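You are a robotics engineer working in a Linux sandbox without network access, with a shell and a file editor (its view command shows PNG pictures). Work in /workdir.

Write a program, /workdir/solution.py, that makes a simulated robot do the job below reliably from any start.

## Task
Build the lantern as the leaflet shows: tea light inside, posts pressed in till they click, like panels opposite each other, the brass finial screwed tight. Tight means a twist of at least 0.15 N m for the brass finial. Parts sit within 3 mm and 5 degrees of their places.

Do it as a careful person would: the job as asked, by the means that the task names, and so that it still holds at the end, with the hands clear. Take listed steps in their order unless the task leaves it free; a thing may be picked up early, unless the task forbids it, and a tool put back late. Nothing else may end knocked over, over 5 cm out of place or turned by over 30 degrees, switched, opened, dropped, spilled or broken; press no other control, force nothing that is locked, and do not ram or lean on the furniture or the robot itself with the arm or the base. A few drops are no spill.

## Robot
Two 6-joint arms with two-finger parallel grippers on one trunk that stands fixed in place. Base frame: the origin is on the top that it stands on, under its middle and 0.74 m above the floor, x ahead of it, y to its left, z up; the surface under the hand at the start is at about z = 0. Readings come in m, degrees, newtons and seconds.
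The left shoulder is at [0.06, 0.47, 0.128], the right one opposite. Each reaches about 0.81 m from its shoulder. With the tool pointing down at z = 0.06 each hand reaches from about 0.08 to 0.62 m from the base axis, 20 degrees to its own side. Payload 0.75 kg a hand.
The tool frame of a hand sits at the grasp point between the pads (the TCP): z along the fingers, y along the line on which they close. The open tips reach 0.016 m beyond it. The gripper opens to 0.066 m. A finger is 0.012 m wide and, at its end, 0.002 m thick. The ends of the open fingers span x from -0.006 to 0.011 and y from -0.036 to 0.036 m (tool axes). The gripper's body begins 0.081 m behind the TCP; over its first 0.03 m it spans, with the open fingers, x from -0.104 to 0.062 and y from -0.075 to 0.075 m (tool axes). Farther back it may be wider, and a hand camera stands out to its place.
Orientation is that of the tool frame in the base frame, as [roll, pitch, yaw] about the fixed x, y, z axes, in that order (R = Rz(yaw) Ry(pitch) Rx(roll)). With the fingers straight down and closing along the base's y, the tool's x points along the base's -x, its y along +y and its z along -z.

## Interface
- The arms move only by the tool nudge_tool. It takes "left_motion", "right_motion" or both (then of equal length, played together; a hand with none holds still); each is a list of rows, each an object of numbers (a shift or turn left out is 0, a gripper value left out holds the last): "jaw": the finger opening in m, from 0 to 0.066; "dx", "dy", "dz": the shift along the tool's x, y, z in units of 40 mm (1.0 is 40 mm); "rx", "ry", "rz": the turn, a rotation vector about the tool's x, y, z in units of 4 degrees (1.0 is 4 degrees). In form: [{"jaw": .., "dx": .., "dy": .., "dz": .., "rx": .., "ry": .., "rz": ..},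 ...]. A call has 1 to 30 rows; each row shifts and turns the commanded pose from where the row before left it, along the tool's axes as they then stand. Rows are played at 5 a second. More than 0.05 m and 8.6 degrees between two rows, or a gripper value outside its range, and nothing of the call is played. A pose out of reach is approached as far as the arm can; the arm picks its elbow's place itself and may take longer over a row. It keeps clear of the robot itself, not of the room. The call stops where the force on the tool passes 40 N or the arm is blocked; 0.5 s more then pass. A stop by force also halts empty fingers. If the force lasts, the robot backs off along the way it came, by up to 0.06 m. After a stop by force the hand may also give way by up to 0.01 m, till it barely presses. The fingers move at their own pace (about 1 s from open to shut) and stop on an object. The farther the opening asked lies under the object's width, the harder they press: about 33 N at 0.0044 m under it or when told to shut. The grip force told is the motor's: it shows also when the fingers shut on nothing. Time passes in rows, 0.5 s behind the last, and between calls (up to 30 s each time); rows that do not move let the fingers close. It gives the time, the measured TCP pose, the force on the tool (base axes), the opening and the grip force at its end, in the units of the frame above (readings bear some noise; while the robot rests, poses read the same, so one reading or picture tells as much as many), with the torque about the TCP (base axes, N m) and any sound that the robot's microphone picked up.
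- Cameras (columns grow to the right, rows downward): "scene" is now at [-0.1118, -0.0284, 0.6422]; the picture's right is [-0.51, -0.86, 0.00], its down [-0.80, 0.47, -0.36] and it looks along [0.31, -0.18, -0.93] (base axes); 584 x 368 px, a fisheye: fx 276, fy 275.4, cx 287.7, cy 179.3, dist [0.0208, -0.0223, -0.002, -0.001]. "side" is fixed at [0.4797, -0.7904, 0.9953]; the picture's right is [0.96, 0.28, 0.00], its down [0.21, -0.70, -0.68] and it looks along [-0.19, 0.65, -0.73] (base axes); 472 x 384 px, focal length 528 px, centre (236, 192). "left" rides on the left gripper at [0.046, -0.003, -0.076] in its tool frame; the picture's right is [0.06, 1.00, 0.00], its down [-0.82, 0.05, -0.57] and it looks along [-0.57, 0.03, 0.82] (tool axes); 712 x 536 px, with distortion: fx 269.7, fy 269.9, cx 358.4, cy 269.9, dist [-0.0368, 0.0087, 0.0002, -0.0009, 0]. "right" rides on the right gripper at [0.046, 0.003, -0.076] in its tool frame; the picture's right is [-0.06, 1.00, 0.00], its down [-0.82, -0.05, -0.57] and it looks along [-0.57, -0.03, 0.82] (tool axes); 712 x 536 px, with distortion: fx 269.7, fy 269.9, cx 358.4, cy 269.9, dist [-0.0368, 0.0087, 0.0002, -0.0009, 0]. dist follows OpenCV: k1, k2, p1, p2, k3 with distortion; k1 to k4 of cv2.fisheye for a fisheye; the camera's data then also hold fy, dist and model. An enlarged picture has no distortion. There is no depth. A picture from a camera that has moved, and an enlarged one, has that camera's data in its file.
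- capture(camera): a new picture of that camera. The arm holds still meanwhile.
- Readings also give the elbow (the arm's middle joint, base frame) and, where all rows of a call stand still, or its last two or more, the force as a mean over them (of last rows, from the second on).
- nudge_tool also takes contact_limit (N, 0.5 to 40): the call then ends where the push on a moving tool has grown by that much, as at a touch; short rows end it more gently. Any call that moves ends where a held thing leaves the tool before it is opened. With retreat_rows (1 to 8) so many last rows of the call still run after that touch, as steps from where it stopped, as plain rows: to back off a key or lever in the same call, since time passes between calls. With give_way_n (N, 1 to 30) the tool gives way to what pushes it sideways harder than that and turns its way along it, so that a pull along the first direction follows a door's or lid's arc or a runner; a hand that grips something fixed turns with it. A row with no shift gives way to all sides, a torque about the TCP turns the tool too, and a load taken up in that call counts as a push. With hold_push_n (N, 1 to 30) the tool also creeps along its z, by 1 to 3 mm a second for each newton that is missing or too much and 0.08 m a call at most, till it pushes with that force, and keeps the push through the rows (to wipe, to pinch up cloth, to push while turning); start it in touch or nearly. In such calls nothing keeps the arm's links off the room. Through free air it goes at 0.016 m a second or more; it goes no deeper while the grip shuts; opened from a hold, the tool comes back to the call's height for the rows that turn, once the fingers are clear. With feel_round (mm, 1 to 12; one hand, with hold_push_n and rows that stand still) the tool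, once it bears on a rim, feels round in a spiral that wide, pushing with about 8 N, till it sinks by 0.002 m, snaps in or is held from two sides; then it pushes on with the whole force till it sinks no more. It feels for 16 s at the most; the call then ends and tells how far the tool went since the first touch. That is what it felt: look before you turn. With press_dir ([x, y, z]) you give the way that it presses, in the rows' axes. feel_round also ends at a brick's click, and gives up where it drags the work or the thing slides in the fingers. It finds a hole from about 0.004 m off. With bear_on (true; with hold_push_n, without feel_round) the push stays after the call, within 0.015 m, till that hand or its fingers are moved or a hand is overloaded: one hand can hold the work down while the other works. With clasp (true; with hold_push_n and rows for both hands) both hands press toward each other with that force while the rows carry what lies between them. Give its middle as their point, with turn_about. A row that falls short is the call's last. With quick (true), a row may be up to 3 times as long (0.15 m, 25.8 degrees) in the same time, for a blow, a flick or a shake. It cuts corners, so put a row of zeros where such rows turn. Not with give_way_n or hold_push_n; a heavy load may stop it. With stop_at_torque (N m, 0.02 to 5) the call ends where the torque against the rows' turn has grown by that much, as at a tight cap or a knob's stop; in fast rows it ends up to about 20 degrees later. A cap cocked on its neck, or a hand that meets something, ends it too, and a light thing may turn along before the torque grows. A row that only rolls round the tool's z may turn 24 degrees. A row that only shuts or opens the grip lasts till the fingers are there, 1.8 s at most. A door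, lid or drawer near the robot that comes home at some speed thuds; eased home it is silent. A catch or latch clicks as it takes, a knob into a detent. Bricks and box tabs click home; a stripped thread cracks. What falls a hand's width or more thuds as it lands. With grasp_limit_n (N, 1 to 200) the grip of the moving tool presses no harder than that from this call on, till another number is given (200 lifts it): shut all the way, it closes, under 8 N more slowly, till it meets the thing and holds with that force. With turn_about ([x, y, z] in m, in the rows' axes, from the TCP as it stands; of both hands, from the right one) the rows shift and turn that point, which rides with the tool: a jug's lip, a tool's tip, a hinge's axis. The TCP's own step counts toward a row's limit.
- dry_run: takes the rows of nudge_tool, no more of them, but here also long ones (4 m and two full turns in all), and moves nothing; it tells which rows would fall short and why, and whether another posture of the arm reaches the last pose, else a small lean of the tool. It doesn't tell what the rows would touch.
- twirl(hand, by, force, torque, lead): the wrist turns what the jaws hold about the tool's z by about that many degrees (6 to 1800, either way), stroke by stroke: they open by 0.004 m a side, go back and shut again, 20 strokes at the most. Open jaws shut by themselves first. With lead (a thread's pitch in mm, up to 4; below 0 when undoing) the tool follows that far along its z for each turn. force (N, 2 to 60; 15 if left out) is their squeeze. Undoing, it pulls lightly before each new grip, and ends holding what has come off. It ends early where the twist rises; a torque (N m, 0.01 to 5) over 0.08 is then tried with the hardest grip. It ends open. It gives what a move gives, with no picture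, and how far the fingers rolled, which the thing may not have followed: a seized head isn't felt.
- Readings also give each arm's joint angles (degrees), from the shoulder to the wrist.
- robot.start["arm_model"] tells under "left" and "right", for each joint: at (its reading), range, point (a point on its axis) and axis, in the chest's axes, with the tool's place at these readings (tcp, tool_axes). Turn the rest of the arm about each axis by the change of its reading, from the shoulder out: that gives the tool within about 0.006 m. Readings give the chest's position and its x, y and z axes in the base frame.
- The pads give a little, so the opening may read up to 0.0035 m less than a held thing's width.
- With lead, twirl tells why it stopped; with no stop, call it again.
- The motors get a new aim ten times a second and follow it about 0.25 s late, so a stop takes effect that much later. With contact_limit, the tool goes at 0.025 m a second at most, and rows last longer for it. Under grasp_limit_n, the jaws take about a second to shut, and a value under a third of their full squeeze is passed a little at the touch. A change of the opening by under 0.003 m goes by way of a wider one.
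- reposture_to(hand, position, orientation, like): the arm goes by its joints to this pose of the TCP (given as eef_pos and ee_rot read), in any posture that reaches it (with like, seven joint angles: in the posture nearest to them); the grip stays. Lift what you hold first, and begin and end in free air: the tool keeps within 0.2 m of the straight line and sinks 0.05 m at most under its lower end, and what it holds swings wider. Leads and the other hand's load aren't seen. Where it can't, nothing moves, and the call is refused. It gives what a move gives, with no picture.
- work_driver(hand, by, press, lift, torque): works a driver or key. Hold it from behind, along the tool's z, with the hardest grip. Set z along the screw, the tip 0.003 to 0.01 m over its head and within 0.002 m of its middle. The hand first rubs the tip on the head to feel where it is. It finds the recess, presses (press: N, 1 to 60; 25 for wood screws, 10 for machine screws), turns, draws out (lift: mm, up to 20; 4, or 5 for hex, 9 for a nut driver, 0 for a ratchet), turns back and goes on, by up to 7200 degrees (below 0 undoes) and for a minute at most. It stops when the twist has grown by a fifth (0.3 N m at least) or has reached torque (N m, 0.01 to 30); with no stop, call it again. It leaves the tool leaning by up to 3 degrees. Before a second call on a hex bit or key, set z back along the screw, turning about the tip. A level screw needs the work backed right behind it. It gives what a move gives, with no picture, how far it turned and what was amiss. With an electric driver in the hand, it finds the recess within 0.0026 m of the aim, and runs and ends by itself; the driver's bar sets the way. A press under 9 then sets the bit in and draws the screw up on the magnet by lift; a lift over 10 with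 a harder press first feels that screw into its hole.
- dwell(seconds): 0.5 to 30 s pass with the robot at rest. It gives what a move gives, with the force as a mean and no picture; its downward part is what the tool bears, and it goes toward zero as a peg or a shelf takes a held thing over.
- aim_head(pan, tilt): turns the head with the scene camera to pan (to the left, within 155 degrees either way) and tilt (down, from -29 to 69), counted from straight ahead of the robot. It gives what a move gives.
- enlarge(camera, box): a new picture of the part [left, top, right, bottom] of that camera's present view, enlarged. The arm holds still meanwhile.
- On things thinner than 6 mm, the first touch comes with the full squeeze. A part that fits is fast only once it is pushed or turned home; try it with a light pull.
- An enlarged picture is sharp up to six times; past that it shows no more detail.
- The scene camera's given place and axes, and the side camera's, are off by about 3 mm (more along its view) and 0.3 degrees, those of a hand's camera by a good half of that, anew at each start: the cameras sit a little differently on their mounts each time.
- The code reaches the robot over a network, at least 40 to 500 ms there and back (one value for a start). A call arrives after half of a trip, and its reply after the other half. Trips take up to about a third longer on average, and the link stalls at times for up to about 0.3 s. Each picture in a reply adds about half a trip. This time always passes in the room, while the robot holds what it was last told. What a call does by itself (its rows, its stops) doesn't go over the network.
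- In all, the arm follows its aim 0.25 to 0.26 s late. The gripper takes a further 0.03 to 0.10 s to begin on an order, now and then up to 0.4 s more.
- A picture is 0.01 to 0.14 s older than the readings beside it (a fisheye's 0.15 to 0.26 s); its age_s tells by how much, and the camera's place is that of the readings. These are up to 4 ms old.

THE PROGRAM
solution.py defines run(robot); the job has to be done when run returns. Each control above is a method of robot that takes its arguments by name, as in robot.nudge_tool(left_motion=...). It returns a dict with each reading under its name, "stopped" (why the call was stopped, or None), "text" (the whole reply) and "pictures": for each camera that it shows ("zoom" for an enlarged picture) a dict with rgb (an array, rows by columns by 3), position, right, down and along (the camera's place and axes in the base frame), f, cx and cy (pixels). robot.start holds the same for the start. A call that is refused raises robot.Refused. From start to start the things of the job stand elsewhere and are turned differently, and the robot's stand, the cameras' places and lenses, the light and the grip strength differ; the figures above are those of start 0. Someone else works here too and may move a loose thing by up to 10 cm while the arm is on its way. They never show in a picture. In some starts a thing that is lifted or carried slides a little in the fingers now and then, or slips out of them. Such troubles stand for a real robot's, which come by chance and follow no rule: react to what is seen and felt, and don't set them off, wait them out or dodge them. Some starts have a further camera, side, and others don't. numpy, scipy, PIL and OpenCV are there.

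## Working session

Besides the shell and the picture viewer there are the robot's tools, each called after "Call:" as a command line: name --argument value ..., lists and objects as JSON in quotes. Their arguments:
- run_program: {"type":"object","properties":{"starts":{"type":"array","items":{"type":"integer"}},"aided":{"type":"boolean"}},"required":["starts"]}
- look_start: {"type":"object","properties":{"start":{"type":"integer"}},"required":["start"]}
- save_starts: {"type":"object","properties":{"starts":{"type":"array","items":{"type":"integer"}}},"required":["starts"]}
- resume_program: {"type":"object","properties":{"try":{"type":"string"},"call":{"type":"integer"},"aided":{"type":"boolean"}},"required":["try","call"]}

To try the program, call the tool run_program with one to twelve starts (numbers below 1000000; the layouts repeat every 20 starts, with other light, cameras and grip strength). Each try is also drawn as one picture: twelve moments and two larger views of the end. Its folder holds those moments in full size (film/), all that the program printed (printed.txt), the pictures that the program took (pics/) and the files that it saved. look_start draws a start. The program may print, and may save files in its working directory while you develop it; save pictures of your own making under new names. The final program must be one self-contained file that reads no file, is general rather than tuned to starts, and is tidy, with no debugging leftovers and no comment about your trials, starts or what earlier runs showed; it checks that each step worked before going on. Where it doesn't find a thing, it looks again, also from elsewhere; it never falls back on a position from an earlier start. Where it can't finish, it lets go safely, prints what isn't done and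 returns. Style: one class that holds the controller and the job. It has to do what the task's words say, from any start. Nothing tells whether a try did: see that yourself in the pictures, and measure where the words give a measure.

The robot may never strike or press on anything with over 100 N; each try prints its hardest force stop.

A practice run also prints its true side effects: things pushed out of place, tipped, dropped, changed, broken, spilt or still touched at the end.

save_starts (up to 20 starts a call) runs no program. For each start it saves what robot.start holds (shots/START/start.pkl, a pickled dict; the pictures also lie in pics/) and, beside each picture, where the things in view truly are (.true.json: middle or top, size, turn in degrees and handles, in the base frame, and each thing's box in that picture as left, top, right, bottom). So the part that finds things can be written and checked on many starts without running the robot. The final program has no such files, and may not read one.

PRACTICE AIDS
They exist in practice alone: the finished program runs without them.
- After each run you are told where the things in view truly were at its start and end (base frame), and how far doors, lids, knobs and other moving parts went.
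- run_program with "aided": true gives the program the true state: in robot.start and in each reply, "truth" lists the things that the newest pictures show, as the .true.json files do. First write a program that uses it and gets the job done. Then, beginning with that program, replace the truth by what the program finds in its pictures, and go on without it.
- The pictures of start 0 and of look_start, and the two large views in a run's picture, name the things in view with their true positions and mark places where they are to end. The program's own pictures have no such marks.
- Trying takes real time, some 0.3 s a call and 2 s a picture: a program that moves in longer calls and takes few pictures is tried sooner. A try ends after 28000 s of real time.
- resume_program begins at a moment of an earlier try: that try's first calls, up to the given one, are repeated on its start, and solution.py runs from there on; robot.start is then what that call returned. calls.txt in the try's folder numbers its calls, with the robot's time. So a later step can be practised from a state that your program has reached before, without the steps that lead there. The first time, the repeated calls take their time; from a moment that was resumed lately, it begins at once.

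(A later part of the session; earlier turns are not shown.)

```bash
cd /workdir; cat src/b_vision.py
```

```text
# ---------------------------------------------------------------------------- pictures

def lens_pose(picture):
    result = pose(picture["position"])
    axes = np.array([picture["right"], picture["down"], picture["along"]]).T
    result[:3, :3] = Rotation.from_matrix(axes).as_matrix()
    return result


def raw_pixels(picture, local):
    """Where points in the camera's frame lie in its plain, distorted picture."""
    side = np.linalg.norm(local[:, :2], axis=1, keepdims=True) + 1e-9
    angle = np.arctan2(side, local[:, 2:])
    first, second = picture.get("dist", (0, 0))[:2]
    radius = angle if picture.get("model") == "fisheye" else np.tan(np.minimum(angle, 1.1))
    radius = radius * (1 + first * radius ** 2 + second * radius ** 4)
    return local[:, :2] / side * radius * picture["f"] + [picture["cx"], picture["cy"]]


def pixels(view, points):
    local = (points - view.lens[:3, 3]) @ view.lens[:3, :3]
    return local[..., :2] / np.maximum(local[..., 2:], 1e-3) * view.f + view.centre


def rays(view, spots):
    flat = (spots - view.centre) / view.f
    return unit(np.concatenate([flat, np.ones_like(flat[..., :1])], -1))


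def on_plane(lens, directions, height=MAT):
    """Where rays of the camera meet a level plane, and after what length."""
    directions = directions @ lens[:3, :3].T
    lengths = (height - lens[2, 3]) / np.minimum(directions[..., 2], -1e-3)
    return lens[:3, 3] + directions * lengths[..., None], lengths


def sample(image, spots):
    spots = spots.astype(np.float32)
    return cv2.remap(image, spots[..., 0], spots[..., 1], cv2.INTER_LINEAR, borderMode=cv2.BORDER_REPLICATE)


def within(view, spots, margin=3):
    return ((spots > margin) & (spots < np.array(view.rgb.shape[1::-1]) - 1 - margin)).all(-1)


def disc(size):
    return cv2.getStructuringElement(cv2.MORPH_ELLIPSE, (int(size) | 1,) * 2)


def bare_mat(points, eye, margin=0.0):
    """Which points of the mat's plane are mat that the board's own fittings leave in sight."""
    def inside(where, solid, extra):
        low, high = solid.corners.min(0)[:2], solid.corners.max(0)[:2]
        return ((where[..., :2] > low - extra) & (where[..., :2] < high + extra)).all(-1)
    bare = inside(points, BOARD, -margin)
    for solid in (SHAPES["base"].solids[0], HOLDER, RACK):
        for share in (0, 0.018 / (eye[2] - MAT)):
            bare &= ~inside(points + (eye - points) * share, solid, margin)
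    return bare


def grid_lines(view):
    """Rays to points on the mat's bright lines, which way each line runs, their weights, and rays to the mat."""
    height, width = view.rgb.shape[:2]
    logs = np.log(view.rgb.astype(np.float32) + 8)
    coarse = rays(view, np.stack(np.meshgrid(np.arange(2, width, 4), np.arange(2, height, 4)), -1))
    ground, lengths = on_plane(view.lens, coarse)
    smooth = cv2.GaussianBlur(logs, (0, 0), 1.5)
    green, light = smooth[..., 1] - smooth[..., 0], smooth[..., 1]
    likely = bare_mat(ground, view.lens[:3, 3], 0.005) & (light[2::4, 2::4] > np.log(60))
    if likely.sum() < 50:
        return None
    level = np.percentile(green[2::4, 2::4][likely], 70)
    usual = np.median(light[2::4, 2::4][likely & (green[2::4, 2::4] > level - 0.03)])
    blur = max(1.0, view.f * 0.01 / np.median(lengths[likely]) / 14)
    mat = ((green > level - 0.06) & (light > usual - 0.5)).astype(np.uint8)
    mat = cv2.morphologyEx(mat, cv2.MORPH_CLOSE, disc(3 * blur))
    row, column = np.nonzero(cv2.erode(mat, disc(6 * blur)))
    grey = cv2.GaussianBlur(logs.mean(-1), (0, 0), blur)
    gx, gy, xx, yy, xy = [cv2.Sobel(grey, cv2.CV_32F, a, b)[row, column] / scale
                          for a, b, scale in ((1, 0, 8), (0, 1, 8), (2, 0, 4), (0, 2, 4), (1, 1, 4))]
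    spread = np.hypot((xx - yy) / 2, xy)
    bend = (xx + yy) / 2 - spread
    angle = 0.5 * np.arctan2(-2 * xy, yy - xx)
    across = np.c_[np.cos(angle), np.sin(angle)]
    offset = across * (-(gx * across[:, 0] + gy * across[:, 1]) / np.minimum(bend, -1e-9))[:, None]
    crest = np.flatnonzero((bend * blur ** 2 < -0.006) & (abs(offset).max(1) < 0.55) & (spread > -0.3 * bend))
    if len(crest) < 200:
        return None
    crest = np.random.default_rng(0).permutation(crest)[:6000]
    spots = np.c_[column, row][crest] + offset[crest]
    directions = rays(view, spots)
    planes = unit(np.cross(directions, rays(view, spots + across[crest, ::-1] * [-1, 1]))) @ view.lens[:3, :3].T
    square = abs(planes[:, :2]).min(1) < 0.22
    weights = np.minimum(bend[crest] / np.median(bend[crest]), 2.0)
    return SimpleNamespace(rays=directions[square], axes=abs(planes[square, :2]).argmax(1), weights=weights[square],
                           blur=blur, mat=coarse[cv2.erode(mat, disc(3))[2::4, 2::4] > 0])


def off_grid(values, axes):
    return (values - GRID_START[axes] + PITCH[axes] / 2) % PITCH[axes] - PITCH[axes] / 2


def grow_grid(view, lines, patch, middle):
    """Fits the camera's pose to a patch of grid lines and then, as it gets surer, to all of them."""
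    each, axes = np.arange(len(lines.axes)), lines.axes
    ground = on_plane(view.lens, lines.rays)[0]
    warps = np.stack(np.meshgrid(*[np.arange(-0.16, 0.161, 0.02)] * 2), -1).reshape(-1, 2)
    goal = np.zeros(len(axes))
    for axis in (0, 1):
        chosen = patch & (axes == axis)
        spans = (warps + np.eye(2)[axis]) @ (ground[chosen] - middle)[:, :2].T
        waves = np.exp(2j * np.pi * spans / PITCH[axis]) @ lines.weights[chosen]
        best = abs(waves).argmax()
        start = middle[axis] - off_grid(middle[axis] + np.angle(waves[best]) / 2 / np.pi * PITCH[axis], axis)
        goal[chosen] = start + spans[best]
    patch = patch & (abs(off_grid(goal, axes)) < 0.002)
    goal -= off_grid(goal, axes)
    lens, prior = view.lens, np.diag([0.02 ** -2] * 3 + [0.07 ** -2] * 3)
    certainty = prior
    for turn in range(14):
        ground, lengths = on_plane(lens, lines.rays)
        reach = ground - lens[:3, 3]
        pull = np.eye(3)[axes]
        pull[:, 2] = -reach[each, axes] / np.minimum(reach[:, 2], -0.005)
        slopes = np.c_[pull, np.cross(reach, pull)]
        noise = np.linalg.norm(pull, axis=1) * lengths / view.f * lines.blur
        if turn < 3:
            errors = ground[each, axes] - goal
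            weights = patch / (1 + (errors / 0.003) ** 2)
        else:
            errors = off_grid(ground[each, axes], axes)
            doubt = (slopes @ np.linalg.inv(certainty) * slopes).sum(1)
            weights = (doubt < MM ** 2) / (1 + errors ** 2 / ((0.6 * noise) ** 2 + doubt)) ** 2
        weights = weights * lines.weights / noise ** 2
        certainty = slopes.T @ (slopes * weights[:, None]) + prior
        lens = moved(lens, -np.linalg.solve(certainty, slopes.T @ (weights * errors) + prior @ gap(view.lens, lens)))
    return lens, np.linalg.inv(certainty), np.mean(abs(errors) < np.minimum(0.8 * noise, MM))


def locate(view, squares=0):
    """The camera's true pose and its covariance, from the mat's grid.

    The pose in view.lens must be right to half a square, or to so many squares more; then the mat's outline decides.
    """
    lines = grid_lines(view)
    if lines is None or len(lines.axes) < 150:
        return None
    ground, lengths = on_plane(view.lens, lines.rays)
    seeds = ground[::max(1, len(ground) // 60)]
    near = np.linalg.norm(ground - seeds[:, None], axis=2) < 0.025
    merits = np.minimum(*[near @ (lines.weights * (lines.axes == axis) * lengths) for axis in (0, 1)])
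    for _ in range(4):
        best = merits.argmax()
        lens, covariance, agreeing = grow_grid(view, lines, near[best], seeds[best])
        if agreeing > 0.7:
            break
        merits = merits * (np.linalg.norm(seeds - seeds[best], axis=1) > 0.03)
    else:
        return None
    if squares:
        mat = on_plane(lens, lines.mat[::max(1, len(lines.mat) // 3000)])[0]
        steps = range(-squares, squares + 1)
        shifts = np.array([(x * PITCH[0], y * PITCH[1], 0) for x in steps for y in steps])
        lens[:3, 3] += shifts[np.argmax([bare_mat(mat + shift, lens[:3, 3] + shift).sum() for shift in shifts])]
    return lens, covariance


def edge_image(view):
    """The picture without the grid's thin lines, in tones whose steps weigh alike in light and shade."""
    line = view.f * 0.0011 / max(view.lens[2, 3] * 1.2, 0.1) + 2.5
    tones = cv2.GaussianBlur(np.sqrt(view.rgb.astype(np.float32) + 4), (0, 0), 0.7)
    return cv2.morphologyEx(tones, cv2.MORPH_OPEN, disc(line))


def edges_near(view, form, frame, spread):
    """For each edge point of a shape in sight: the picture's steps across it, and how the pose moves it."""
    eye = view.lens[:3, 3]
    local_eye = carry(inverse(frame), eye)
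    facing = np.einsum("nkj,nj->nk", form.faces, unit(local_eye - form.points))
    crease = (form.faces[:, 0] * form.faces[:, 1]).sum(1)
    drawn = (facing.max(1) > 0) & ((facing.min(1) < 0) | (crease < 0.6) | (crease > 0.9999))
    points = carry(frame, form.points)
    chosen = np.flatnonzero(drawn & within(view, pixels(view, points)))
    chosen = chosen[in_sight(form.points[chosen], local_eye, form.solids)]
    chosen = chosen[in_sight(points[chosen], eye, view.screens)]
    if len(chosen) < 8:
        return None
    points, outline = points[chosen], facing[chosen].min(1) < 0
    spots = pixels(view, points)
    along = unit(pixels(view, points + form.tangents[chosen] @ frame[:3, :3].T * 1e-4) - spots)
    across = along[:, ::-1] * [1, -1]
    pull = np.stack([((pixels(view, points + 1e-5 * axis) - spots) * across).sum(1) / 1e-5 for axis in np.eye(3)], 1)
    slopes = np.c_[pull, np.cross(points - frame[:3, 3], pull)]
    reach = int(np.clip(3 * np.linalg.norm(slopes @ spread, axis=1).max(), 5, 70))
    offsets = np.arange(-reach - 2, reach + 3)
    line = spots[:, None] + offsets[:, None] * across[:, None]
    profile = sum(sample(view.tones, line + shift * along[:, None]) for shift in (-2, 0, 2)) / 3
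    steps = np.sqrt(((profile[:, 2:] - profile[:, :-2]) ** 2).mean(2))
    before, here, after = steps[:, :-2], steps[:, 1:-1], steps[:, 2:]
    places = offsets[2:-2] + (before - after) / np.minimum(2 * (before + after - 2 * here), -1e-6)
    strengths = np.where(outline[:, None], here / (here + 1.5), 0.4 * here / (here + 0.4))
    outward = np.sign((pull * (form.faces[chosen].sum(1) @ frame[:3, :3].T)).sum(1))
    brighter = (profile[:, 3:-1] - profile[:, 1:-3]).sum(2) * outward[:, None] > 0
    strengths = np.where(brighter | ~(outline & form.dark[chosen])[:, None], strengths, np.minimum(strengths, 0.25))
    strengths = strengths * ((here >= before) & (here > after))
    best = np.argsort(-strengths / (1 + (offsets[2:-2] / reach) ** 2), 1)[:, :4]
    return slopes, np.take_along_axis(places, best, 1).clip(-99, 99), np.take_along_axis(strengths, best, 1)


def fit(form, guess, spread, views):
    """The pose near the guess at which the shape's edges lie on the pictures' edges.

    The columns of spread are the likely errors of the guess.  A random search that narrows down comes first and
    least squares end it.  The result holds the pose, how well the edges match (0 to 1) and the covariance.
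    """
    random = np.random.default_rng(0)
    mean, root = np.zeros(6), np.eye(6)
    for stage in range(5):
        frame, start = moved(guess, spread @ mean), mean
        found = [edges_near(view, form, frame, spread @ root) for view in views]
        found = [each for each in found if each]
        if not found:
            return SimpleNamespace(pose=guess, match=0.0, points=0, covariance=spread @ spread.T)
        slopes, places, strengths = [np.concatenate(column) for column in zip(*found)]
        slopes = slopes @ spread
        if stage < 3:
            some = random.permutation(len(slopes))[:300]
            for _ in range(3):
                trials = mean + random.standard_normal((300, 6)) @ root.T
                slack = 1.0 + 0.4 * np.linalg.norm(slopes[some] @ root, axis=1)
                misses = (((trials - start) @ slopes[some].T)[..., None] - places[some]) / slack[:, None]
                scores = (strengths[some] / (1 + misses ** 2)).max(2).mean(1) - 0.002 * (trials ** 2).sum(1)
                best = trials[np.argsort(-scores)[:20]]
                mean = best.mean(0)
                root = np.linalg.cholesky(0.85 * np.cov(best.T) + 0.15 * root @ root.T)
            continue
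        for _ in range(4):
            misses = places - (slopes @ (mean - start))[:, None]
            votes = strengths / (1 + (misses / 1.2) ** 2) ** 2
            nearest = votes.argmax(1)[:, None]
            weights = np.take_along_axis(votes * strengths, nearest, 1)[:, 0]
            certainty = slopes.T @ (slopes * weights[:, None]) * 0.5 + np.eye(6)
            pull = 0.5 * slopes.T @ (weights * np.take_along_axis(misses, nearest, 1)[:, 0]) - mean
            mean = mean + np.linalg.solve(certainty, pull)
        root = np.linalg.cholesky(np.linalg.inv(certainty))
    return SimpleNamespace(pose=moved(guess, spread @ mean), points=len(slopes),
                           match=(strengths / (1 + (misses / 1.5) ** 2)).max(1).mean(),
                           covariance=spread @ root @ root.T @ spread.T)


def doubt(shifts, turns, axes=np.eye(4), about=(0, 0, 0)):
    """A spread for fit(): errors in mm and degrees along some axes, turning about a point beside the origin."""
    spread = np.zeros((6, 6))
    spread[:3, :3] = axes[:3, :3] * np.array(shifts) * MM
    spread[3:, 3:] = axes[:3, :3] * np.array(turns) * DEG
    spread[:3, 3:] = np.cross(about, spread[3:, 3:].T).T
    return spread
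```

```bash
cd /workdir; cat src/c_arm.py
```

```text
# ---------------------------------------------------------------------------- the controller

JOINT_AXES = np.eye(3)[[2, 1, 1, 2, 1, 2]]
JOINT_RANGE = np.array([[-170, -88, 9, -110, 10, -168], [170, 78, 160, 110, 122, 168]]) * DEG
FRICTION = np.array([0.34, 0.39, 0.33, 0.12, 0.12, 0.26]) * DEG
STIFFNESS = np.array([70, 200, 220, 25, 75, 12])
LEVERS = np.array([0.55, 0.55, 0.4, 0.25, 0.25, 0.2])
WIDEST = 0.066
BACK = 0.045
AWAY = 0.02
HOVER = 0.01


def grasp(yaw, tilt, at=(0, 0, 0)):
    """The tool's pose with its pads at a point and its fingers leaning from straight down toward a bearing."""
    result = pose(turn=(0, 0, yaw)) @ pose(turn=(0, 180 - tilt, 0))
    result[:3, 3] = at - result[:3, :3] @ PAD
    return result


def reachable(joints):
    return ((joints > JOINT_RANGE[0]) & (joints < JOINT_RANGE[1])).all()


def new_part(kind, frame=None):
    """A part of the kit: its pose if known, its pose in the tool's frame while held, and in the base's once fitted."""
    return SimpleNamespace(kind=kind, shape=SHAPES[kind], pose=frame, hold=None, seat=None)


class Unfinished(Exception):
    """The job can't go on."""


class Mishap(Exception):
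    """A step went wrong, and is worth another try."""


class Lantern:
    def __init__(self, robot):
        self.robot = robot
        self.readings = dict(robot.start)
        self.plain = dict(robot.start["pictures"])
        self.stand = np.eye(4)
        self.scene = None
        self.parts = {}
        self.steps = list(STEPS)
        self.sounds = []
        self.arms = {hand: self.describe_arm(hand) for hand in HANDS}

    def ask(self, control, **arguments):
        reply = getattr(self.robot, control)(**arguments)
        self.readings.update(reply)
        self.sounds.append(str(reply.get("heard", "")))
        if "commanded pose is now the measured one" in reply["text"]:
            for hand in HANDS:
                if hand + "_motion" in arguments or hand == arguments.get("hand"):
                    self.arms[hand].aim, self.arms[hand].planned = self.read_pose(hand), None
        return reply

    # ------------------------------------------------------------------------ the arms' model

    def describe_arm(self, hand):
        model = self.robot.start["arm_model"][hand]
        points = np.array([model["point"][joint] for joint in (1, 3, 5)] + [model["tcp"]])
        upper, fore, tool = np.linalg.norm(np.diff(points, axis=0), axis=1)
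        errors = np.tile([0.8 * MM] * 3 + [0.1 * DEG] * 3, (8, 1))
        errors[0], errors[7] = [5 * MM] * 3 + [0.6 * DEG] * 3, [1.7 * MM] * 3 + [0.2 * DEG] * 3
        errors[1:7, 3:] += JOINT_AXES * DEG
        read = self.read_pose(hand)
        return SimpleNamespace(shoulder=points[0] + self.readings["chest position"], lengths=(upper, fore, tool),
                               mount=inverse(read) @ lens_pose(self.plain[hand]), aim=read, planned=None,
                               sag=np.zeros(6), way=np.zeros(6),
                               error_sizes=errors.ravel(), errors=np.zeros((8, 6)), sightings=[], held=None)

    def read_pose(self, hand):
        turn = Rotation.from_euler("xyz", self.readings[hand + "_ee_rot"], degrees=True).as_rotvec(degrees=True)
        return pose(self.readings[hand + "_eef_pos"], turn)

    def links(self, hand, joints):
        """The frames of the arm's foot, its six joints and the tool, as the motors reckon them."""
        upper, fore, tool = self.arms[hand].lengths
        frames = [pose(self.arms[hand].shoulder)]
        for angle, axis, length in zip(joints, JOINT_AXES, (0, 0, upper, fore, 0, 0)):
            frames.append(frames[-1] @ pose(UP * length, axis * angle / DEG))
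        return frames + [frames[-1] @ pose(UP * tool)]

    def joints(self, hand, read):
        upper, fore, tool = self.arms[hand].lengths
        x, y, z = read[:3, 3] - tool * read[:3, 2] - self.arms[hand].shoulder
        waist = np.arctan2(y, x)
        elbow = np.arccos(np.clip((x * x + y * y + z * z - upper ** 2 - fore ** 2) / (2 * upper * fore), -1, 1))
        shoulder = np.arctan2(np.hypot(x, y), z) - np.arctan2(fore * np.sin(elbow), upper + fore * np.cos(elbow))
        wrist = (pose(turn=(0, -(shoulder + elbow) / DEG, 0)) @ pose(turn=(0, 0, -waist / DEG)) @ read)[:3, :3]
        return np.array([waist, shoulder, elbow, np.arctan2(wrist[1, 2], wrist[0, 2]),
                         np.arccos(np.clip(wrist[2, 2], -1, 1)), np.arctan2(wrist[2, 1], -wrist[2, 0])])

    def warp(self, hand, frames):
        """What turns a read pose into the true one in the board's frame, at this posture."""
        result = self.stand
        for frame, error in zip(frames, self.arms[hand].errors):
            result = result @ frame @ moved(np.eye(4), error) @ inverse(frame)
        return result

    def tool_at(self, hand, joints):
        frames = self.links(hand, joints)
        return self.warp(hand, frames[:7]) @ frames[7]

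    def posture(self, hand):
        return self.joints(hand, self.read_pose(hand))

    def tool(self, hand):
        return self.tool_at(hand, self.posture(hand))

    def posture_for(self, hand, tool, rounds=3):
        """The joint readings at which the tool truly has this pose."""
        joints = self.joints(hand, inverse(self.stand) @ tool)
        for _ in range(rounds):
            joints = self.joints(hand, inverse(self.warp(hand, self.links(hand, joints)[:7])) @ tool)
        return joints

    def lens_frames(self, hand, read_lens):
        return self.links(hand, self.joints(hand, read_lens @ inverse(self.arms[hand].mount)))[:7] + [read_lens]

    def calibrate(self, hand, read_lens, true_lens, covariance):
        """Adds a sighting of the grid and finds the small errors of the links that explain all sightings best."""
        arm = self.arms[hand]
        noise = np.linalg.inv(np.linalg.cholesky(covariance + np.diag([0.35 * MM] * 3 + [0.07 * DEG] * 3) ** 2))
        frames = self.lens_frames(hand, read_lens)
        slopes = np.hstack([doubt([1 / MM] * 3, [1 / DEG] * 3, self.stand @ frame,
                                  self.stand[:3, :3] @ (frame - read_lens)[:3, 3]) for frame in frames])
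        arm.sightings.append((frames, true_lens, noise, noise @ slopes * arm.error_sizes))
        slopes = np.vstack([sighting[3] for sighting in arm.sightings])
        for _ in range(2):
            misses = np.concatenate([noise @ gap(self.warp(hand, frames) @ frames[7], seen)
                                     for frames, seen, noise, _ in arm.sightings])
            step = np.linalg.solve(slopes.T @ slopes + np.eye(48), slopes.T @ misses - arm.errors.ravel() / arm.error_sizes)
            arm.errors = arm.errors + (step * arm.error_sizes).reshape(8, 6)

    # ------------------------------------------------------------------------ moving

    def rows(self, hand, aims):
        rows, arm = [], self.arms[hand]
        for aim in aims:
            step = gap(arm.aim, aim)
            count = int(max(np.linalg.norm(step[:3]) / 0.045, np.linalg.norm(step[3:]) / (8 * DEG))) + 1
            for _ in range(count):
                local = (step.reshape(2, 3) / count) @ arm.aim[:3, :3] / [[0.04], [4 * DEG]]
                rows.append(dict(zip(("dx", "dy", "dz", "rx", "ry", "rz"), local.ravel().tolist())))
                arm.aim = moved(arm.aim, step / count)
        return rows

    def play(self, hand, aims, jaw=None):
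        rows = self.rows(hand, aims)
        if jaw is not None:
            rows[0]["jaw"] = float(jaw)
        for first in range(0, len(rows), 30):
            stopped = self.ask("nudge_tool", **{hand + "_motion": rows[first:first + 30]})["stopped"]
            if stopped:
                self.arms[hand].aim, self.arms[hand].planned = self.read_pose(hand), None
                raise Mishap(f"the {hand} arm was stopped: {stopped}")

    def follow(self, hand, path, jaw=None, gain=0.7, push=0):
        """Moves through postures, aiming beyond each by what friction, weight and a push hold the joints back.

        The gain tells how much of the miss at the end is put down to weight; it is nought where things may touch.
        """
        arm, aims = self.arms[hand], []
        for before, joints in zip([self.posture(hand) if arm.planned is None else arm.planned, *path], path):
            arm.way = np.clip(arm.way + (joints - before) / (0.06 * DEG), -1, 1)
            aims.append(self.links(hand, joints + arm.sag + FRICTION * arm.way + push)[7])
        arm.planned = path[-1]
        self.play(hand, aims, jaw)
        arm.sag = np.clip(arm.sag + gain * np.clip(path[-1] - self.posture(hand), -DEG, DEG), -2.5 * DEG, 2.5 * DEG)

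    def line(self, hand, start, goal, pace):
        """Postures along a straight line of the tool, so far apart, ending gently."""
        step = gap(start, goal)
        count = int(max(np.linalg.norm(step[:3]), 0.2 * np.linalg.norm(step[3:])) / pace) + 1
        shares = [*np.arange(1, count) / count, *([1 - 0.3 / count] if count > 1 else []), 1]
        return [self.posture_for(hand, moved(start, step * share)) for share in shares]

    def glide(self, hand, goal, pace=0.012, **options):
        self.follow(hand, self.line(hand, self.tool(hand), goal, pace), **options)

    def approach(self, hand, goal, back, point=PAD, short=0.0, slack=1.2 * MM, tries=4):
        """Comes to a pose, or a share short of it, from some way back and with every joint sliding.

        That can be repeated closely, so it is done again until a point of the tool arrives where it should.
        """
        end = self.posture_for(hand, goal)
        run = end - self.posture_for(hand, pose(back) @ goal)
        run = np.copysign(np.maximum(abs(run), 0.25 * DEG), run)
        path = [end - run * (short + share * (1 - short)) for share in (1, 1, 0.65, 0.35, 0.15, 0)]
        for _ in range(tries):
            self.follow(hand, path, gain=0.55)
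            miss = carry(self.tool(hand), point) - carry(self.tool_at(hand, path[-1]), point)
            self.note('near', np.round(miss * 1000, 1), gmm(self.tool_at(hand, path[-1]), self.tool(hand))[3:])
            if np.linalg.norm(miss * [1, 1, 0.7]) < slack:
                return True
        return False

    def bear_down(self, hand, goal, point, force):
        """Stays at a pose and pushes straight down at a point of the tool, with about this force."""
        joints = self.posture_for(hand, goal)
        frames = self.links(hand, joints)
        levers = [np.cross(frame[:3, :3] @ axis, carry(frames[7], point) - frame[:3, 3])[2]
                  for frame, axis in zip(frames[1:], JOINT_AXES)]
        self.follow(hand, [joints] * 2, gain=0, push=-force * np.array(levers) / STIFFNESS)

    def rest(self, hand, jaw=None):
        """Aims where the arm is, so that it neither creeps nor presses."""
        self.arms[hand].planned, self.arms[hand].way = None, np.zeros(6)
        self.follow(hand, [self.posture(hand)], jaw, gain=0)

    def set_jaw(self, hand, opening, **options):
        return self.ask("nudge_tool", **{hand + "_motion": [{"jaw": float(opening)}]}, **options)

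    # ------------------------------------------------------------------------ keeping clear

    def fixtures(self):
        pedestals = [placed([PEDESTAL], self.stand @ pose(arm.shoulder * [1, 1, 0]))[0] for arm in self.arms.values()]
        return placed([TABLE, BOARD, HOLDER, RACK] + SURROUNDINGS, np.eye(4)) + placed(MAST, self.stand) + pedestals

    def part_solids(self, without=()):
        return [solid for name, part in self.parts.items() if name not in without and part.pose is not None
                for solid in placed(part.shape.solids, part.pose)]

    def arm_solids(self, hand, lens=True):
        opening, joints = self.readings[hand + "_width"], self.posture(hand)
        frames = self.links(hand, joints)
        gripper = finger(opening, 1) + finger(opening, -1) + PALM + [LENS] * lens
        return (placed(gripper, self.tool_at(hand, joints))
                + placed([prism(-35, 335, 84)], self.stand @ frames[2]) + placed([prism(-35, 335, 84)], self.stand @ frames[3]))

    def obstacles(self, hand, without=()):
        other = HANDS[hand == "left"]
        return self.fixtures() + self.part_solids((*without, self.arms[hand].held)) + self.arm_solids(other)

    def hand_skin(self, opening, load=None):
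        """Points on the gripper, and on what it holds, with the room that each needs."""
        blade = FINGER_SKIN + [0, opening / 2, 0]
        points = np.r_[blade, blade * [1, -1, 1], PALM_SKIN]
        room = np.interp(points[:, 2], (-0.08, 0.0), (0.005, 0.002))
        if load is not None:
            points, room = np.r_[points, load], np.r_[room, np.zeros(len(load))]
        return points, room

    def clearance(self, hand, joints, tool, skin, solids):
        """How far the gripper and the forearm stay from the solids."""
        frames = self.links(hand, joints)
        forearm = carry(self.stand, np.linspace(frames[3][:3, 3], frames[5][:3, 3], 9))
        points, room = np.r_[carry(tool, skin[0]), forearm], np.r_[skin[1], np.full(9, 0.045)]
        near = [solid for solid, far in zip(solids, distances(points[::16], solids).min(0)) if far < 0.11]
        return min((distances(points, near).min(1) - room).min(), 0.05) if near else 0.05

    def load_skin(self, hand):
        part = self.parts.get(self.arms[hand].held)
        return carry(part.hold, part.shape.skin) if part else None

    def route(self, hand, goal, jaw):
        """Postures that lead to a pose by the joints, rising on the way as far as they must to keep clear."""
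        start, end = self.posture(hand), self.posture_for(hand, goal)
        skin = self.hand_skin(max(jaw, self.readings[hand + "_width"]), self.load_skin(hand))
        solids = self.obstacles(hand)

        def room(joints):
            tool = self.tool_at(hand, joints)
            return self.clearance(hand, joints, tool, skin, solids), tool[:3, 3]

        def between(first, second, pace):
            count = int(np.linalg.norm((second - first) * LEVERS) / pace) + 1
            return list(np.linspace(first, second, count + 1)[1:])

        def free(first, second):
            path = between(first, second, 0.02)
            for joints in path[1::3] + path[0::3] + path[2::3]:
                clear, at = room(joints)
                if clear < min(0.02, *[0.8 * near - 2 * MM + 0.1 * np.linalg.norm(at - there) for near, there in ends]):
                    return False
            return True

        def lifts(joints):
            read = self.links(hand, joints)[7]
            inward = unit((self.arms[hand].shoulder - read[:3, 3]) * [1, 1, 0])
            lifted = [self.joints(hand, pose((UP + back * inward) * height) @ read)
                      for height in (0.02, 0.045, 0.075, 0.11, 0.16, 0.22) for back in (0, 0.6)]
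            lifted += [joints + np.array([0, -1, 0, 0, 1, 0]) * angle * DEG for angle in (6, 12, 20, 30)]
            return [joints] + [each for each in lifted if reachable(each) and free(joints, each)]

        ends = [room(start), room(end)]
        vias = (start, end)
        if not free(*vias):
            ups, downs = lifts(start), lifts(end)
            pairs = sorted([(up, down) for up in ups for down in downs],
                           key=lambda pair: np.linalg.norm((np.array(pair) - [start, end]) * LEVERS, axis=1).sum())
            vias = next((pair for pair in pairs if free(*pair)), None)
            if vias is None:
                return None
        path = [start] + between(start, vias[0], 0.02) + between(*vias, 0.04) + between(vias[1], end, 0.02)
        while len(path) > 1 and np.allclose(path[-1], end):
            path.pop()
        return path[1:] + [end + 0.3 * (path[-1] - end), end]

    def travel(self, hand, goal, jaw=None):
        path = self.route(hand, goal, jaw or 0)
        if path is None:
            raise Unfinished(f"the {hand} arm finds no clear way")
        self.follow(hand, path, jaw)

    def parking(self, hand):
        side = 1 if hand == "left" else -1
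        return self.stand @ grasp(-10 * side, 0, self.arms[hand].shoulder + [0.22, -0.02 * side, 0.14])

    def park(self, hand):
        if np.linalg.norm(gap(self.tool(hand), self.parking(hand))[:3]) > 0.03:
            self.travel(hand, self.parking(hand))

    # ------------------------------------------------------------------------ looking

    def look(self, camera, target, span):
        """An enlarged picture, so many pixels of the plain one wide, around a place."""
        plain = self.plain[camera]
        height, width = plain["rgb"].shape[:2]
        lens = self.scene if camera == "scene" else self.tool(camera) @ self.arms[camera].mount
        half = np.array([span, span if camera == "scene" else span * height / width]) / 2
        middle = np.clip(raw_pixels(plain, carry(inverse(lens), [target]))[0], half, np.array([width, height]) - half)
        box = [int(round(edge)) for edge in np.r_[middle - half, middle + half]]
        picture = self.ask("enlarge", camera=camera, box=box)["pictures"]["zoom"]
        view = SimpleNamespace(rgb=picture["rgb"], f=picture["f"], centre=np.array([picture["cx"], picture["cy"]]) - 0.5,
                               lens=lens, camera=camera, located=False)
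        if camera != "scene":
            read = lens_pose(picture)
            view.lens = self.warp(camera, self.lens_frames(camera, read)) @ read
            sure = len(self.arms[camera].sightings) >= 3
            found = locate(view, 0 if sure else 3)
            if found and (not sure or (abs(gap(view.lens, found[0])) < [4 * MM] * 3 + [DEG] * 3).all()):
                self.calibrate(camera, read, *found)
                view.lens, view.located = found[0], True
            view.posture = self.joints(camera, read @ inverse(self.arms[camera].mount))
        view.tones = edge_image(view)
        view.robot = [solid for hand in HANDS for solid in self.arm_solids(hand, hand != camera)]
        return view

    def measure(self, name, guess, spread, views):
        others = placed([BOARD, HOLDER, RACK], np.eye(4)) + self.part_solids([name])
        for view in views:
            view.screens = others + view.robot
        return fit(self.parts[name].shape, guess, spread, views)

    def find_board(self):
        """Finds the green mat in the scene camera's view, and with its grid the camera's true pose."""
        for pan, tilt in ((0, 62), (12, 56), (-12, 66)):
            self.ask("aim_head", pan=pan, tilt=tilt)
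            self.plain["scene"] = self.ask("capture", camera="scene")["pictures"]["scene"]
            self.scene = read = lens_pose(self.plain["scene"])
            view = self.look("scene", on_plane(read, UP)[0], 280)
            logs = np.log(cv2.GaussianBlur(view.rgb.astype(np.float32), (0, 0), 2) + 8)
            green = (logs[..., 1] - logs[..., 0]) * (logs[..., 1] > np.log(60)) - (logs[..., 1] <= np.log(60))
            cells = np.stack(np.meshgrid(np.arange(-0.5, 0.5, 0.004), np.arange(-0.6, 0.6, 0.004), [MAT], indexing="ij"), -1)[:, :, 0]
            pattern = cells[90:185, 65:235]
            pattern = bare_mat(pattern, UP * 99).astype(np.float32)
            trials = []
            for yaw in range(-15, 16, 3):
                frame = pose((0.3, 0, 0), (0, 0, yaw))
                flat = sample(np.clip(green, *np.percentile(green, (35, 92))).astype(np.float32), pixels(view, carry(frame, cells)))
                _, score, _, (column, row) = cv2.minMaxLoc(cv2.matchTemplate(flat, pattern, cv2.TM_CCOEFF))
                trials.append((score, yaw, frame @ pose(((row - 90) * 0.004, (column - 65) * 0.004, 0))))
            view.lens = inverse(max(trials)[2]) @ read
            found = locate(view, 2)
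            if found:
                self.scene = view.lens = found[0]
                origin = on_plane(read, unit(inverse(self.scene)[:3, 3]), 0.0)[0]
                self.stand = inverse(pose(origin, (0, 0, yaw_of(read @ inverse(self.scene)))))
                self.parts["base"] = new_part("base", pose(UP * MAT))
                self.parts["base"].seat = np.eye(4)
                view.robot = []
                base = self.measure("base", pose(UP * MAT), doubt((2, 2, 0.1), (0.05, 0.05, 1)), [view])
                if base.match > 0.2:
                    self.parts["base"].pose = base.pose
                    return view
        raise Unfinished("the board is not in sight")
```

```bash
cd /workdir; cat src/d_plan.py src/f_job.py
```

```text
    # ------------------------------------------------------------------------ planning grips

    def opening_for(self, name):
        return min(self.parts[name].shape.width + 0.016, WIDEST)

    def grips(self, name, frame):
        """The tool's poses in the frame of a part that has this pose, in groups of like ones, the best group first."""
        form = self.parts[name].shape
        if lean_of(frame) > LYING:
            height = form.grips[0][1] * MM
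            waist = carry(frame, UP * np.clip(height, 0.010, 0.05))
            waist[2] = max(waist[2], floor_at(waist) + 0.0125)
            bearing = np.arctan2(frame[1, 2], frame[0, 2]) / DEG
            return [[inverse(frame) @ grasp(bearing + flip, tilt, waist)]
                    for flip, tilt in ((180, 52), (0, -42), (180, 40), (0, 0), (180, 0), (0, 25), (180, 25), (0, -25), (180, -25))]
        groups = []
        for tilt, height in form.grips:
            tips = 0.007 * np.cos(tilt * DEG) + max(0.007 * np.sin(tilt * DEG), -0.005 * np.sin(tilt * DEG))
            groups.append([grasp(yaw, tilt, UP * (height * MM + tips)) for yaw in np.arange(form.turns) * 360 / form.turns])
        return groups

    def strain(self, hand, tool, back, lift, skin, solids, limit):
        """How awkward it is to have the tool here, to draw it back and to raise it, if that is under the limit."""
        joints = self.joints(hand, inverse(self.stand) @ tool)
        if not reachable(joints):
            return None
        poses = [tool] + [tool @ pose(UP * -share * back) for share in (0.2, 0.55, 1)]
        poses += [raised(tool, height) for height in np.linspace(0, lift, int(lift / 0.03) + 2)[1:]]
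        error = inverse(self.warp(hand, self.links(hand, joints)[:7]))
        postures = np.array([self.joints(hand, error @ each) for each in poses])
        _, _, elbow, roll, pitch, twist = postures.T / DEG
        effort = ((max(0, 45 - elbow.min()) / 25) ** 2 + (abs(roll).max() / 70) ** 2
                  + (max(0, 35 - pitch.min()) / 15) ** 2 + (abs(twist).max() / 170) ** 4)
        if effort > limit or not reachable(postures):
            return None
        room = []
        for joints, each in zip(postures, poses):
            room.append(self.clearance(hand, joints, each, skin, solids))
            if room[-1] < 0:
                return None
        effort += 2 * max(0, 1 - min(room[1:]) / 0.008)
        return effort if effort < limit else None

    def easiest(self, hand, name, tools, back, lift, solids, limit=np.inf):
        """The least strain of these poses of the tool at a part, and which of them has it."""
        skin, best = self.hand_skin(self.opening_for(name)), None
        for index, tool in enumerate(tools):
            strain = self.strain(hand, tool, back, lift, skin, solids, best[0] if best else limit)
            best = best if strain is None else (strain, index)
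        return best

    def plan(self, name, start, goals, rise, solids, groups=None, limit=np.inf):
        """The hand and grip that suit both taking a part at one pose and setting it down at one of some others."""
        best, form = None, self.parts[name].shape
        for rank, grips in enumerate(groups or self.grips(name, start)):
            if distances(carry(grips[0], PALM_SKIN), form.solids).min() < 0.005:
                continue
            for hand in HANDS:
                spare = (best.strain if best else limit) - 0.15 * rank
                take = self.easiest(hand, name, [start @ grip for grip in grips], BACK, form.lift, solids, spare)
                put = take and self.easiest(hand, name, [goal @ grips[take[1]] for goal in goals], AWAY, rise, solids,
                                            spare - take[0])
                if put:
                    best = SimpleNamespace(name=name, hand=hand, grip=grips[take[1]], goal=goals[put[1]],
                                           strain=take[0] + put[0] + 0.15 * rank)
        return best

    def site(self, name):
        """The solids that will stand about when a part's turn comes, and the pose of its seat."""
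        kinds = [kind for kind, _ in self.steps]
        turn, base = kinds.index(self.parts[name].kind), self.parts["base"].pose
        gone = [other for other, part in self.parts.items() if part.kind in kinds[:turn] and part.seat is None]
        built = [solid for kind, seat in self.steps[:turn] for solid in placed(SHAPES[kind].solids, base @ seat)]
        return self.fixtures() + self.part_solids([name, *gone]) + built, base @ self.steps[turn][1]

    def plan_fitting(self, name, start, limit=np.inf):
        """A plan that ends with the part in its seat."""
        part, (solids, seat) = self.parts[name], self.site(name)
        rise = part.shape.rims[0] + HOVER
        if lean_of(start) > LYING and part.kind != "post":
            return None
        if part.kind != "finial":
            return self.plan(name, start, turned(seat, part.shape.turns), rise, solids, limit=limit)
        # The wrist screws it on, so it is held along its axis; that leans a little if the arm is too short otherwise.
        for lean, most in ((0, 3), (1.5, 3), (3, 4), (4.5, limit)):
            axes = [unit(np.cross(seat[:3, 3] - carry(self.stand, arm.shoulder), UP)) for arm in self.arms.values()]
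            goals = [goal for axis in axes for goal in turned(moved(seat, np.r_[0, 0, 0, axis * lean * DEG]), 6)]
            plan = self.plan(name, start, goals, rise, solids, self.grips(name, start)[:1], most)
            if plan:
                return plan
        return None

    def free_spots(self, name, solids):
        """Level places with room around them that both arms reach, the best first."""
        spots = np.array([(x, y, 0) for x in np.arange(-0.2, 0.17, 0.02) for y in np.arange(-0.26, 0.27, 0.02)])
        spots[:, 2] = floor_at(spots)
        size = np.linalg.norm(self.parts[name].shape.corners - self.parts[name].shape.corners.mean(0), axis=1).max()
        low, high = [distances(spots + UP * height, solids[2:]).min(1) for height in (0.008, 0.1)]
        reach = np.max([np.linalg.norm(spots - carry(self.stand, arm.shoulder), axis=1) for arm in self.arms.values()], 0)
        level = abs(distances(spots, [BOARD_SIDES])[:, 0]) > size + 0.004
        merit = np.minimum(low - size, 0.04) + np.minimum(high, 0.1) - 0.4 * np.maximum(reach, 0.55)
        merit[~level | (low < size + 0.012)] = -np.inf
        chosen = []
        while len(chosen) < 6 and merit.max() > -np.inf:
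            chosen.append(spots[merit.argmax()])
            merit[np.linalg.norm(spots - chosen[-1], axis=1) < 0.06] = -np.inf
        return chosen

    def plan_detour(self, name, start, solids, again=True):
        """A plan that sets the part down somewhere from where it is easier to go on: upright, if it lies."""
        part, lean = self.parts[name], lean_of(start)
        leans = [0] if lean < LYING else [lean] if part.kind == "post" else [max(0, lean - 94), *[lean] * again]
        spots = self.free_spots(name, solids + self.site(name)[0][2:])
        for lean, spot in [(lean, spot) for lean in leans for spot in spots]:
            goals = [resting(part.shape, spot, yaw, lean) for yaw in range(0, 360, 30)]
            for _ in range(1 if lean < LYING else 6):
                plan = self.plan(name, start, goals, HOVER, solids)
                if not plan:
                    break
                after = plan.goal if lean > LYING else resting(part.shape, spot, yaw_of(plan.goal), 0)
                if self.plan_fitting(name, after, 4) or (lean > LYING and again and self.plan_detour(name, after, solids, False)):
                    return plan
                goals = [goal for goal in goals if abs(gap(goal, plan.goal)).max() > 0.6]
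        return None

    # ------------------------------------------------------------------------ taking and setting down

    def holding(self, hand):
        width = self.parts[self.arms[hand].held].shape.width
        return max(width - 0.004, 0.0006) < self.readings[hand + "_width"] < width + 0.004

    def take(self, plan):
        hand, name = plan.hand, plan.name
        part, arm = self.parts[name], self.arms[hand]
        self.park(HANDS[hand == "left"])
        self.travel(hand, part.pose @ plan.grip @ pose(UP * -BACK), self.opening_for(name))
        self.confirm(name, hand)
        tool = part.pose @ plan.grip
        if lean_of(part.pose) < 4:
            tool = pose(carry(tool, PAD), (0, 0, yaw_of(part.pose))) @ pose(-carry(plan.grip, PAD)) @ plan.grip
        self.glide(hand, tool @ pose(UP * -0.012))
        self.approach(hand, tool, tool[:3, 2] * -0.008, slack=1.5 * MM)
        self.set_jaw(hand, 0)
        arm.held, part.hold = name, pose(carry(inverse(self.tool(hand)), tool[:3, 3]) * [1, 0, 1]) @ inverse(plan.grip)
        self.note('gripped', gmm(tool, self.tool(hand)), self.readings[hand + "_width"])
        if not self.holding(hand):
            raise Mishap(f"the fingers missed the {name}")
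        self.glide(hand, raised(self.tool(hand), part.shape.lift), 0.006)

    def confirm(self, name, hand):
        part = self.parts[name]
        view = self.look(hand, carry(part.pose, part.shape.corners.mean(0)), 420)
        spread = doubt((1, 1, 0.3), (1, 1, 1.5)) if part.shape.lift > 0.03 else doubt((3, 3, 0.5), (1, 1, 5))
        part.pose = self.measure(name, part.pose, spread, [view]).pose

    def move_base(self, frame):
        """Notes where the base is, with all that is fitted to it."""
        for part in self.parts.values():
            if part.seat is not None:
                part.pose = frame @ part.seat

    def inspect(self, hand):
        """Measures how the held part sits in the fingers and where its seat is, in the same pictures."""
        name, base = self.arms[hand].held, self.parts["base"]
        part = self.parts[name]
        foot = (self.tool(hand) @ part.hold)[:3, 3]
        views = [self.look(hand, foot, 440), self.look("scene", foot * [0.5, 0.5, 1] + UP * 0.02, 110)]
        tool = self.tool(hand)
        part.pose = tool @ part.hold
        seen = self.measure(name, part.pose, doubt((2, 1, 2), (1.5, 3, 1.5), tool, carry(tool, PAD) - foot), views)
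        part.pose, part.hold = seen.pose, inverse(tool) @ seen.pose
        roof = self.parts["roof"]
        if roof.seat is None:
            self.move_base(self.measure("base", base.pose, doubt((2, 2, 0.1), (0.05, 0.05, 1.5)), views).pose)
            return base.pose @ self.steps[0][1]
        self.move_base(self.measure("roof", roof.pose, doubt((2, 2, 0.3), (0.1, 0.1, 1.5)), views).pose @ inverse(roof.seat))
        return base.pose @ self.steps[0][1]

    def height(self, hand, goal):
        return (self.tool(hand) @ self.parts[self.arms[hand].held].hold - goal)[2, 3]

    def lower(self, hand, goal, start, end, pace):
        """Takes the held part straight from one height over a pose to another, and tells how far it stays above that."""
        grip = inverse(self.parts[self.arms[hand].held].hold)
        heights = np.linspace(start, end, int(abs(end - start) / pace) + 2)
        self.follow(hand, [self.posture_for(hand, raised(goal, height) @ grip) for height in heights], gain=0)
        return self.height(hand, goal) - end

    def let_go(self, hand):
        name = self.arms[hand].held
        self.parts[name].pose = self.tool(hand) @ self.parts[name].hold
        self.rest(hand)
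        self.set_jaw(hand, self.opening_for(name))
        self.draw_back(hand)

    def draw_back(self, hand):
        self.arms[hand].held = None
        tool, skin, solids = self.tool(hand), self.hand_skin(self.readings[hand + "_width"]), self.obstacles(hand)
        back = AWAY
        for farther in (0.035, 0.05):
            end = tool @ pose(UP * -farther)
            joints = self.posture_for(hand, end)
            if not reachable(joints) or self.clearance(hand, joints, end, skin, solids) < 0.001:
                break
            back = farther
        self.glide(hand, tool @ pose(UP * -back), 0.008)

    def insert(self, plan):
        hand, part = plan.hand, self.parts[plan.name]
        turn = inverse(self.parts["base"].pose @ self.steps[0][1]) @ plan.goal
        self.travel(hand, raised(plan.goal, part.shape.rims[0] + HOVER) @ inverse(part.hold))
        goal = self.inspect(hand) @ turn
        for rim in part.shape.rims:
            for attempt in range(16):
                if attempt % 4 == 3:
                    self.lower(hand, goal, rim, rim + 0.005, 0.004)
                    goal = self.inspect(hand) @ turn
                stray = min(attempt // 2, 4) * 0.2 * MM * np.array([np.cos(2.4 * attempt), np.sin(2.4 * attempt), 0])
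                aim = pose(stray) @ goal
                self.approach(hand, raised(aim, rim) @ inverse(part.hold), UP * 0.006, part.hold[:3, 3], 0.3, 1.0 * MM)
                aimed = gmm(goal, self.tool(hand) @ part.hold)
                short = self.lower(hand, aim, rim + 0.0005, rim - 0.004, 0.0016)
                self.note('TRY', plan.name, rim, aimed, gmm(goal, self.tool(hand) @ part.hold), self.readings[hand + "_wrist_force"], 'IN' if short < 0.002 else 'blocked')
                if short < 0.002 or part.kind == "finial":
                    break
            else:
                raise Unfinished(f"the {plan.name} doesn't go in")
        if part.kind == "finial":
            return
        landed = self.tool(hand) @ part.hold
        self.lower(hand, goal, rim - 0.004, -0.001, 0.004)
        self.note('down', gmm(goal, self.tool(hand) @ part.hold), self.readings[hand + "_wrist_force"], self.sounds[-1])
        for force in (6, 12, 18, 24) if part.kind == "post" else (4,):
            if "snap" in self.sounds[-1]:
                break
            self.bear_down(hand, goal @ inverse(part.hold), part.hold[:3, 3], force)
            self.note('pressed', force, gmm(goal, self.tool(hand) @ part.hold), self.readings[hand + "_wrist_force"], self.sounds[-1])
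        self.let_go(hand)

    def fit_next(self):
        kind, seat = self.steps[0]
        plan = None
        for name, part in self.parts.items():
            if part.kind == kind and part.seat is None:
                plan = self.plan_fitting(name, part.pose, plan.strain if plan else np.inf) or plan
        part, base = self.parts[plan.name], self.parts["base"]
        self.note('PLAN', plan.name, plan.hand, mm(part.pose @ plan.grip), round(plan.strain, 1))
        self.take(plan)
        self.insert(plan)
        self.steps.pop(0)
        part.seat, part.pose = seat, base.pose @ seat
        if kind == "post":
            base.shape = joined(base.shape, self.parts.pop(plan.name).shape, seat)
        self.check(str(len(self.steps)))
        return plan.hand
```

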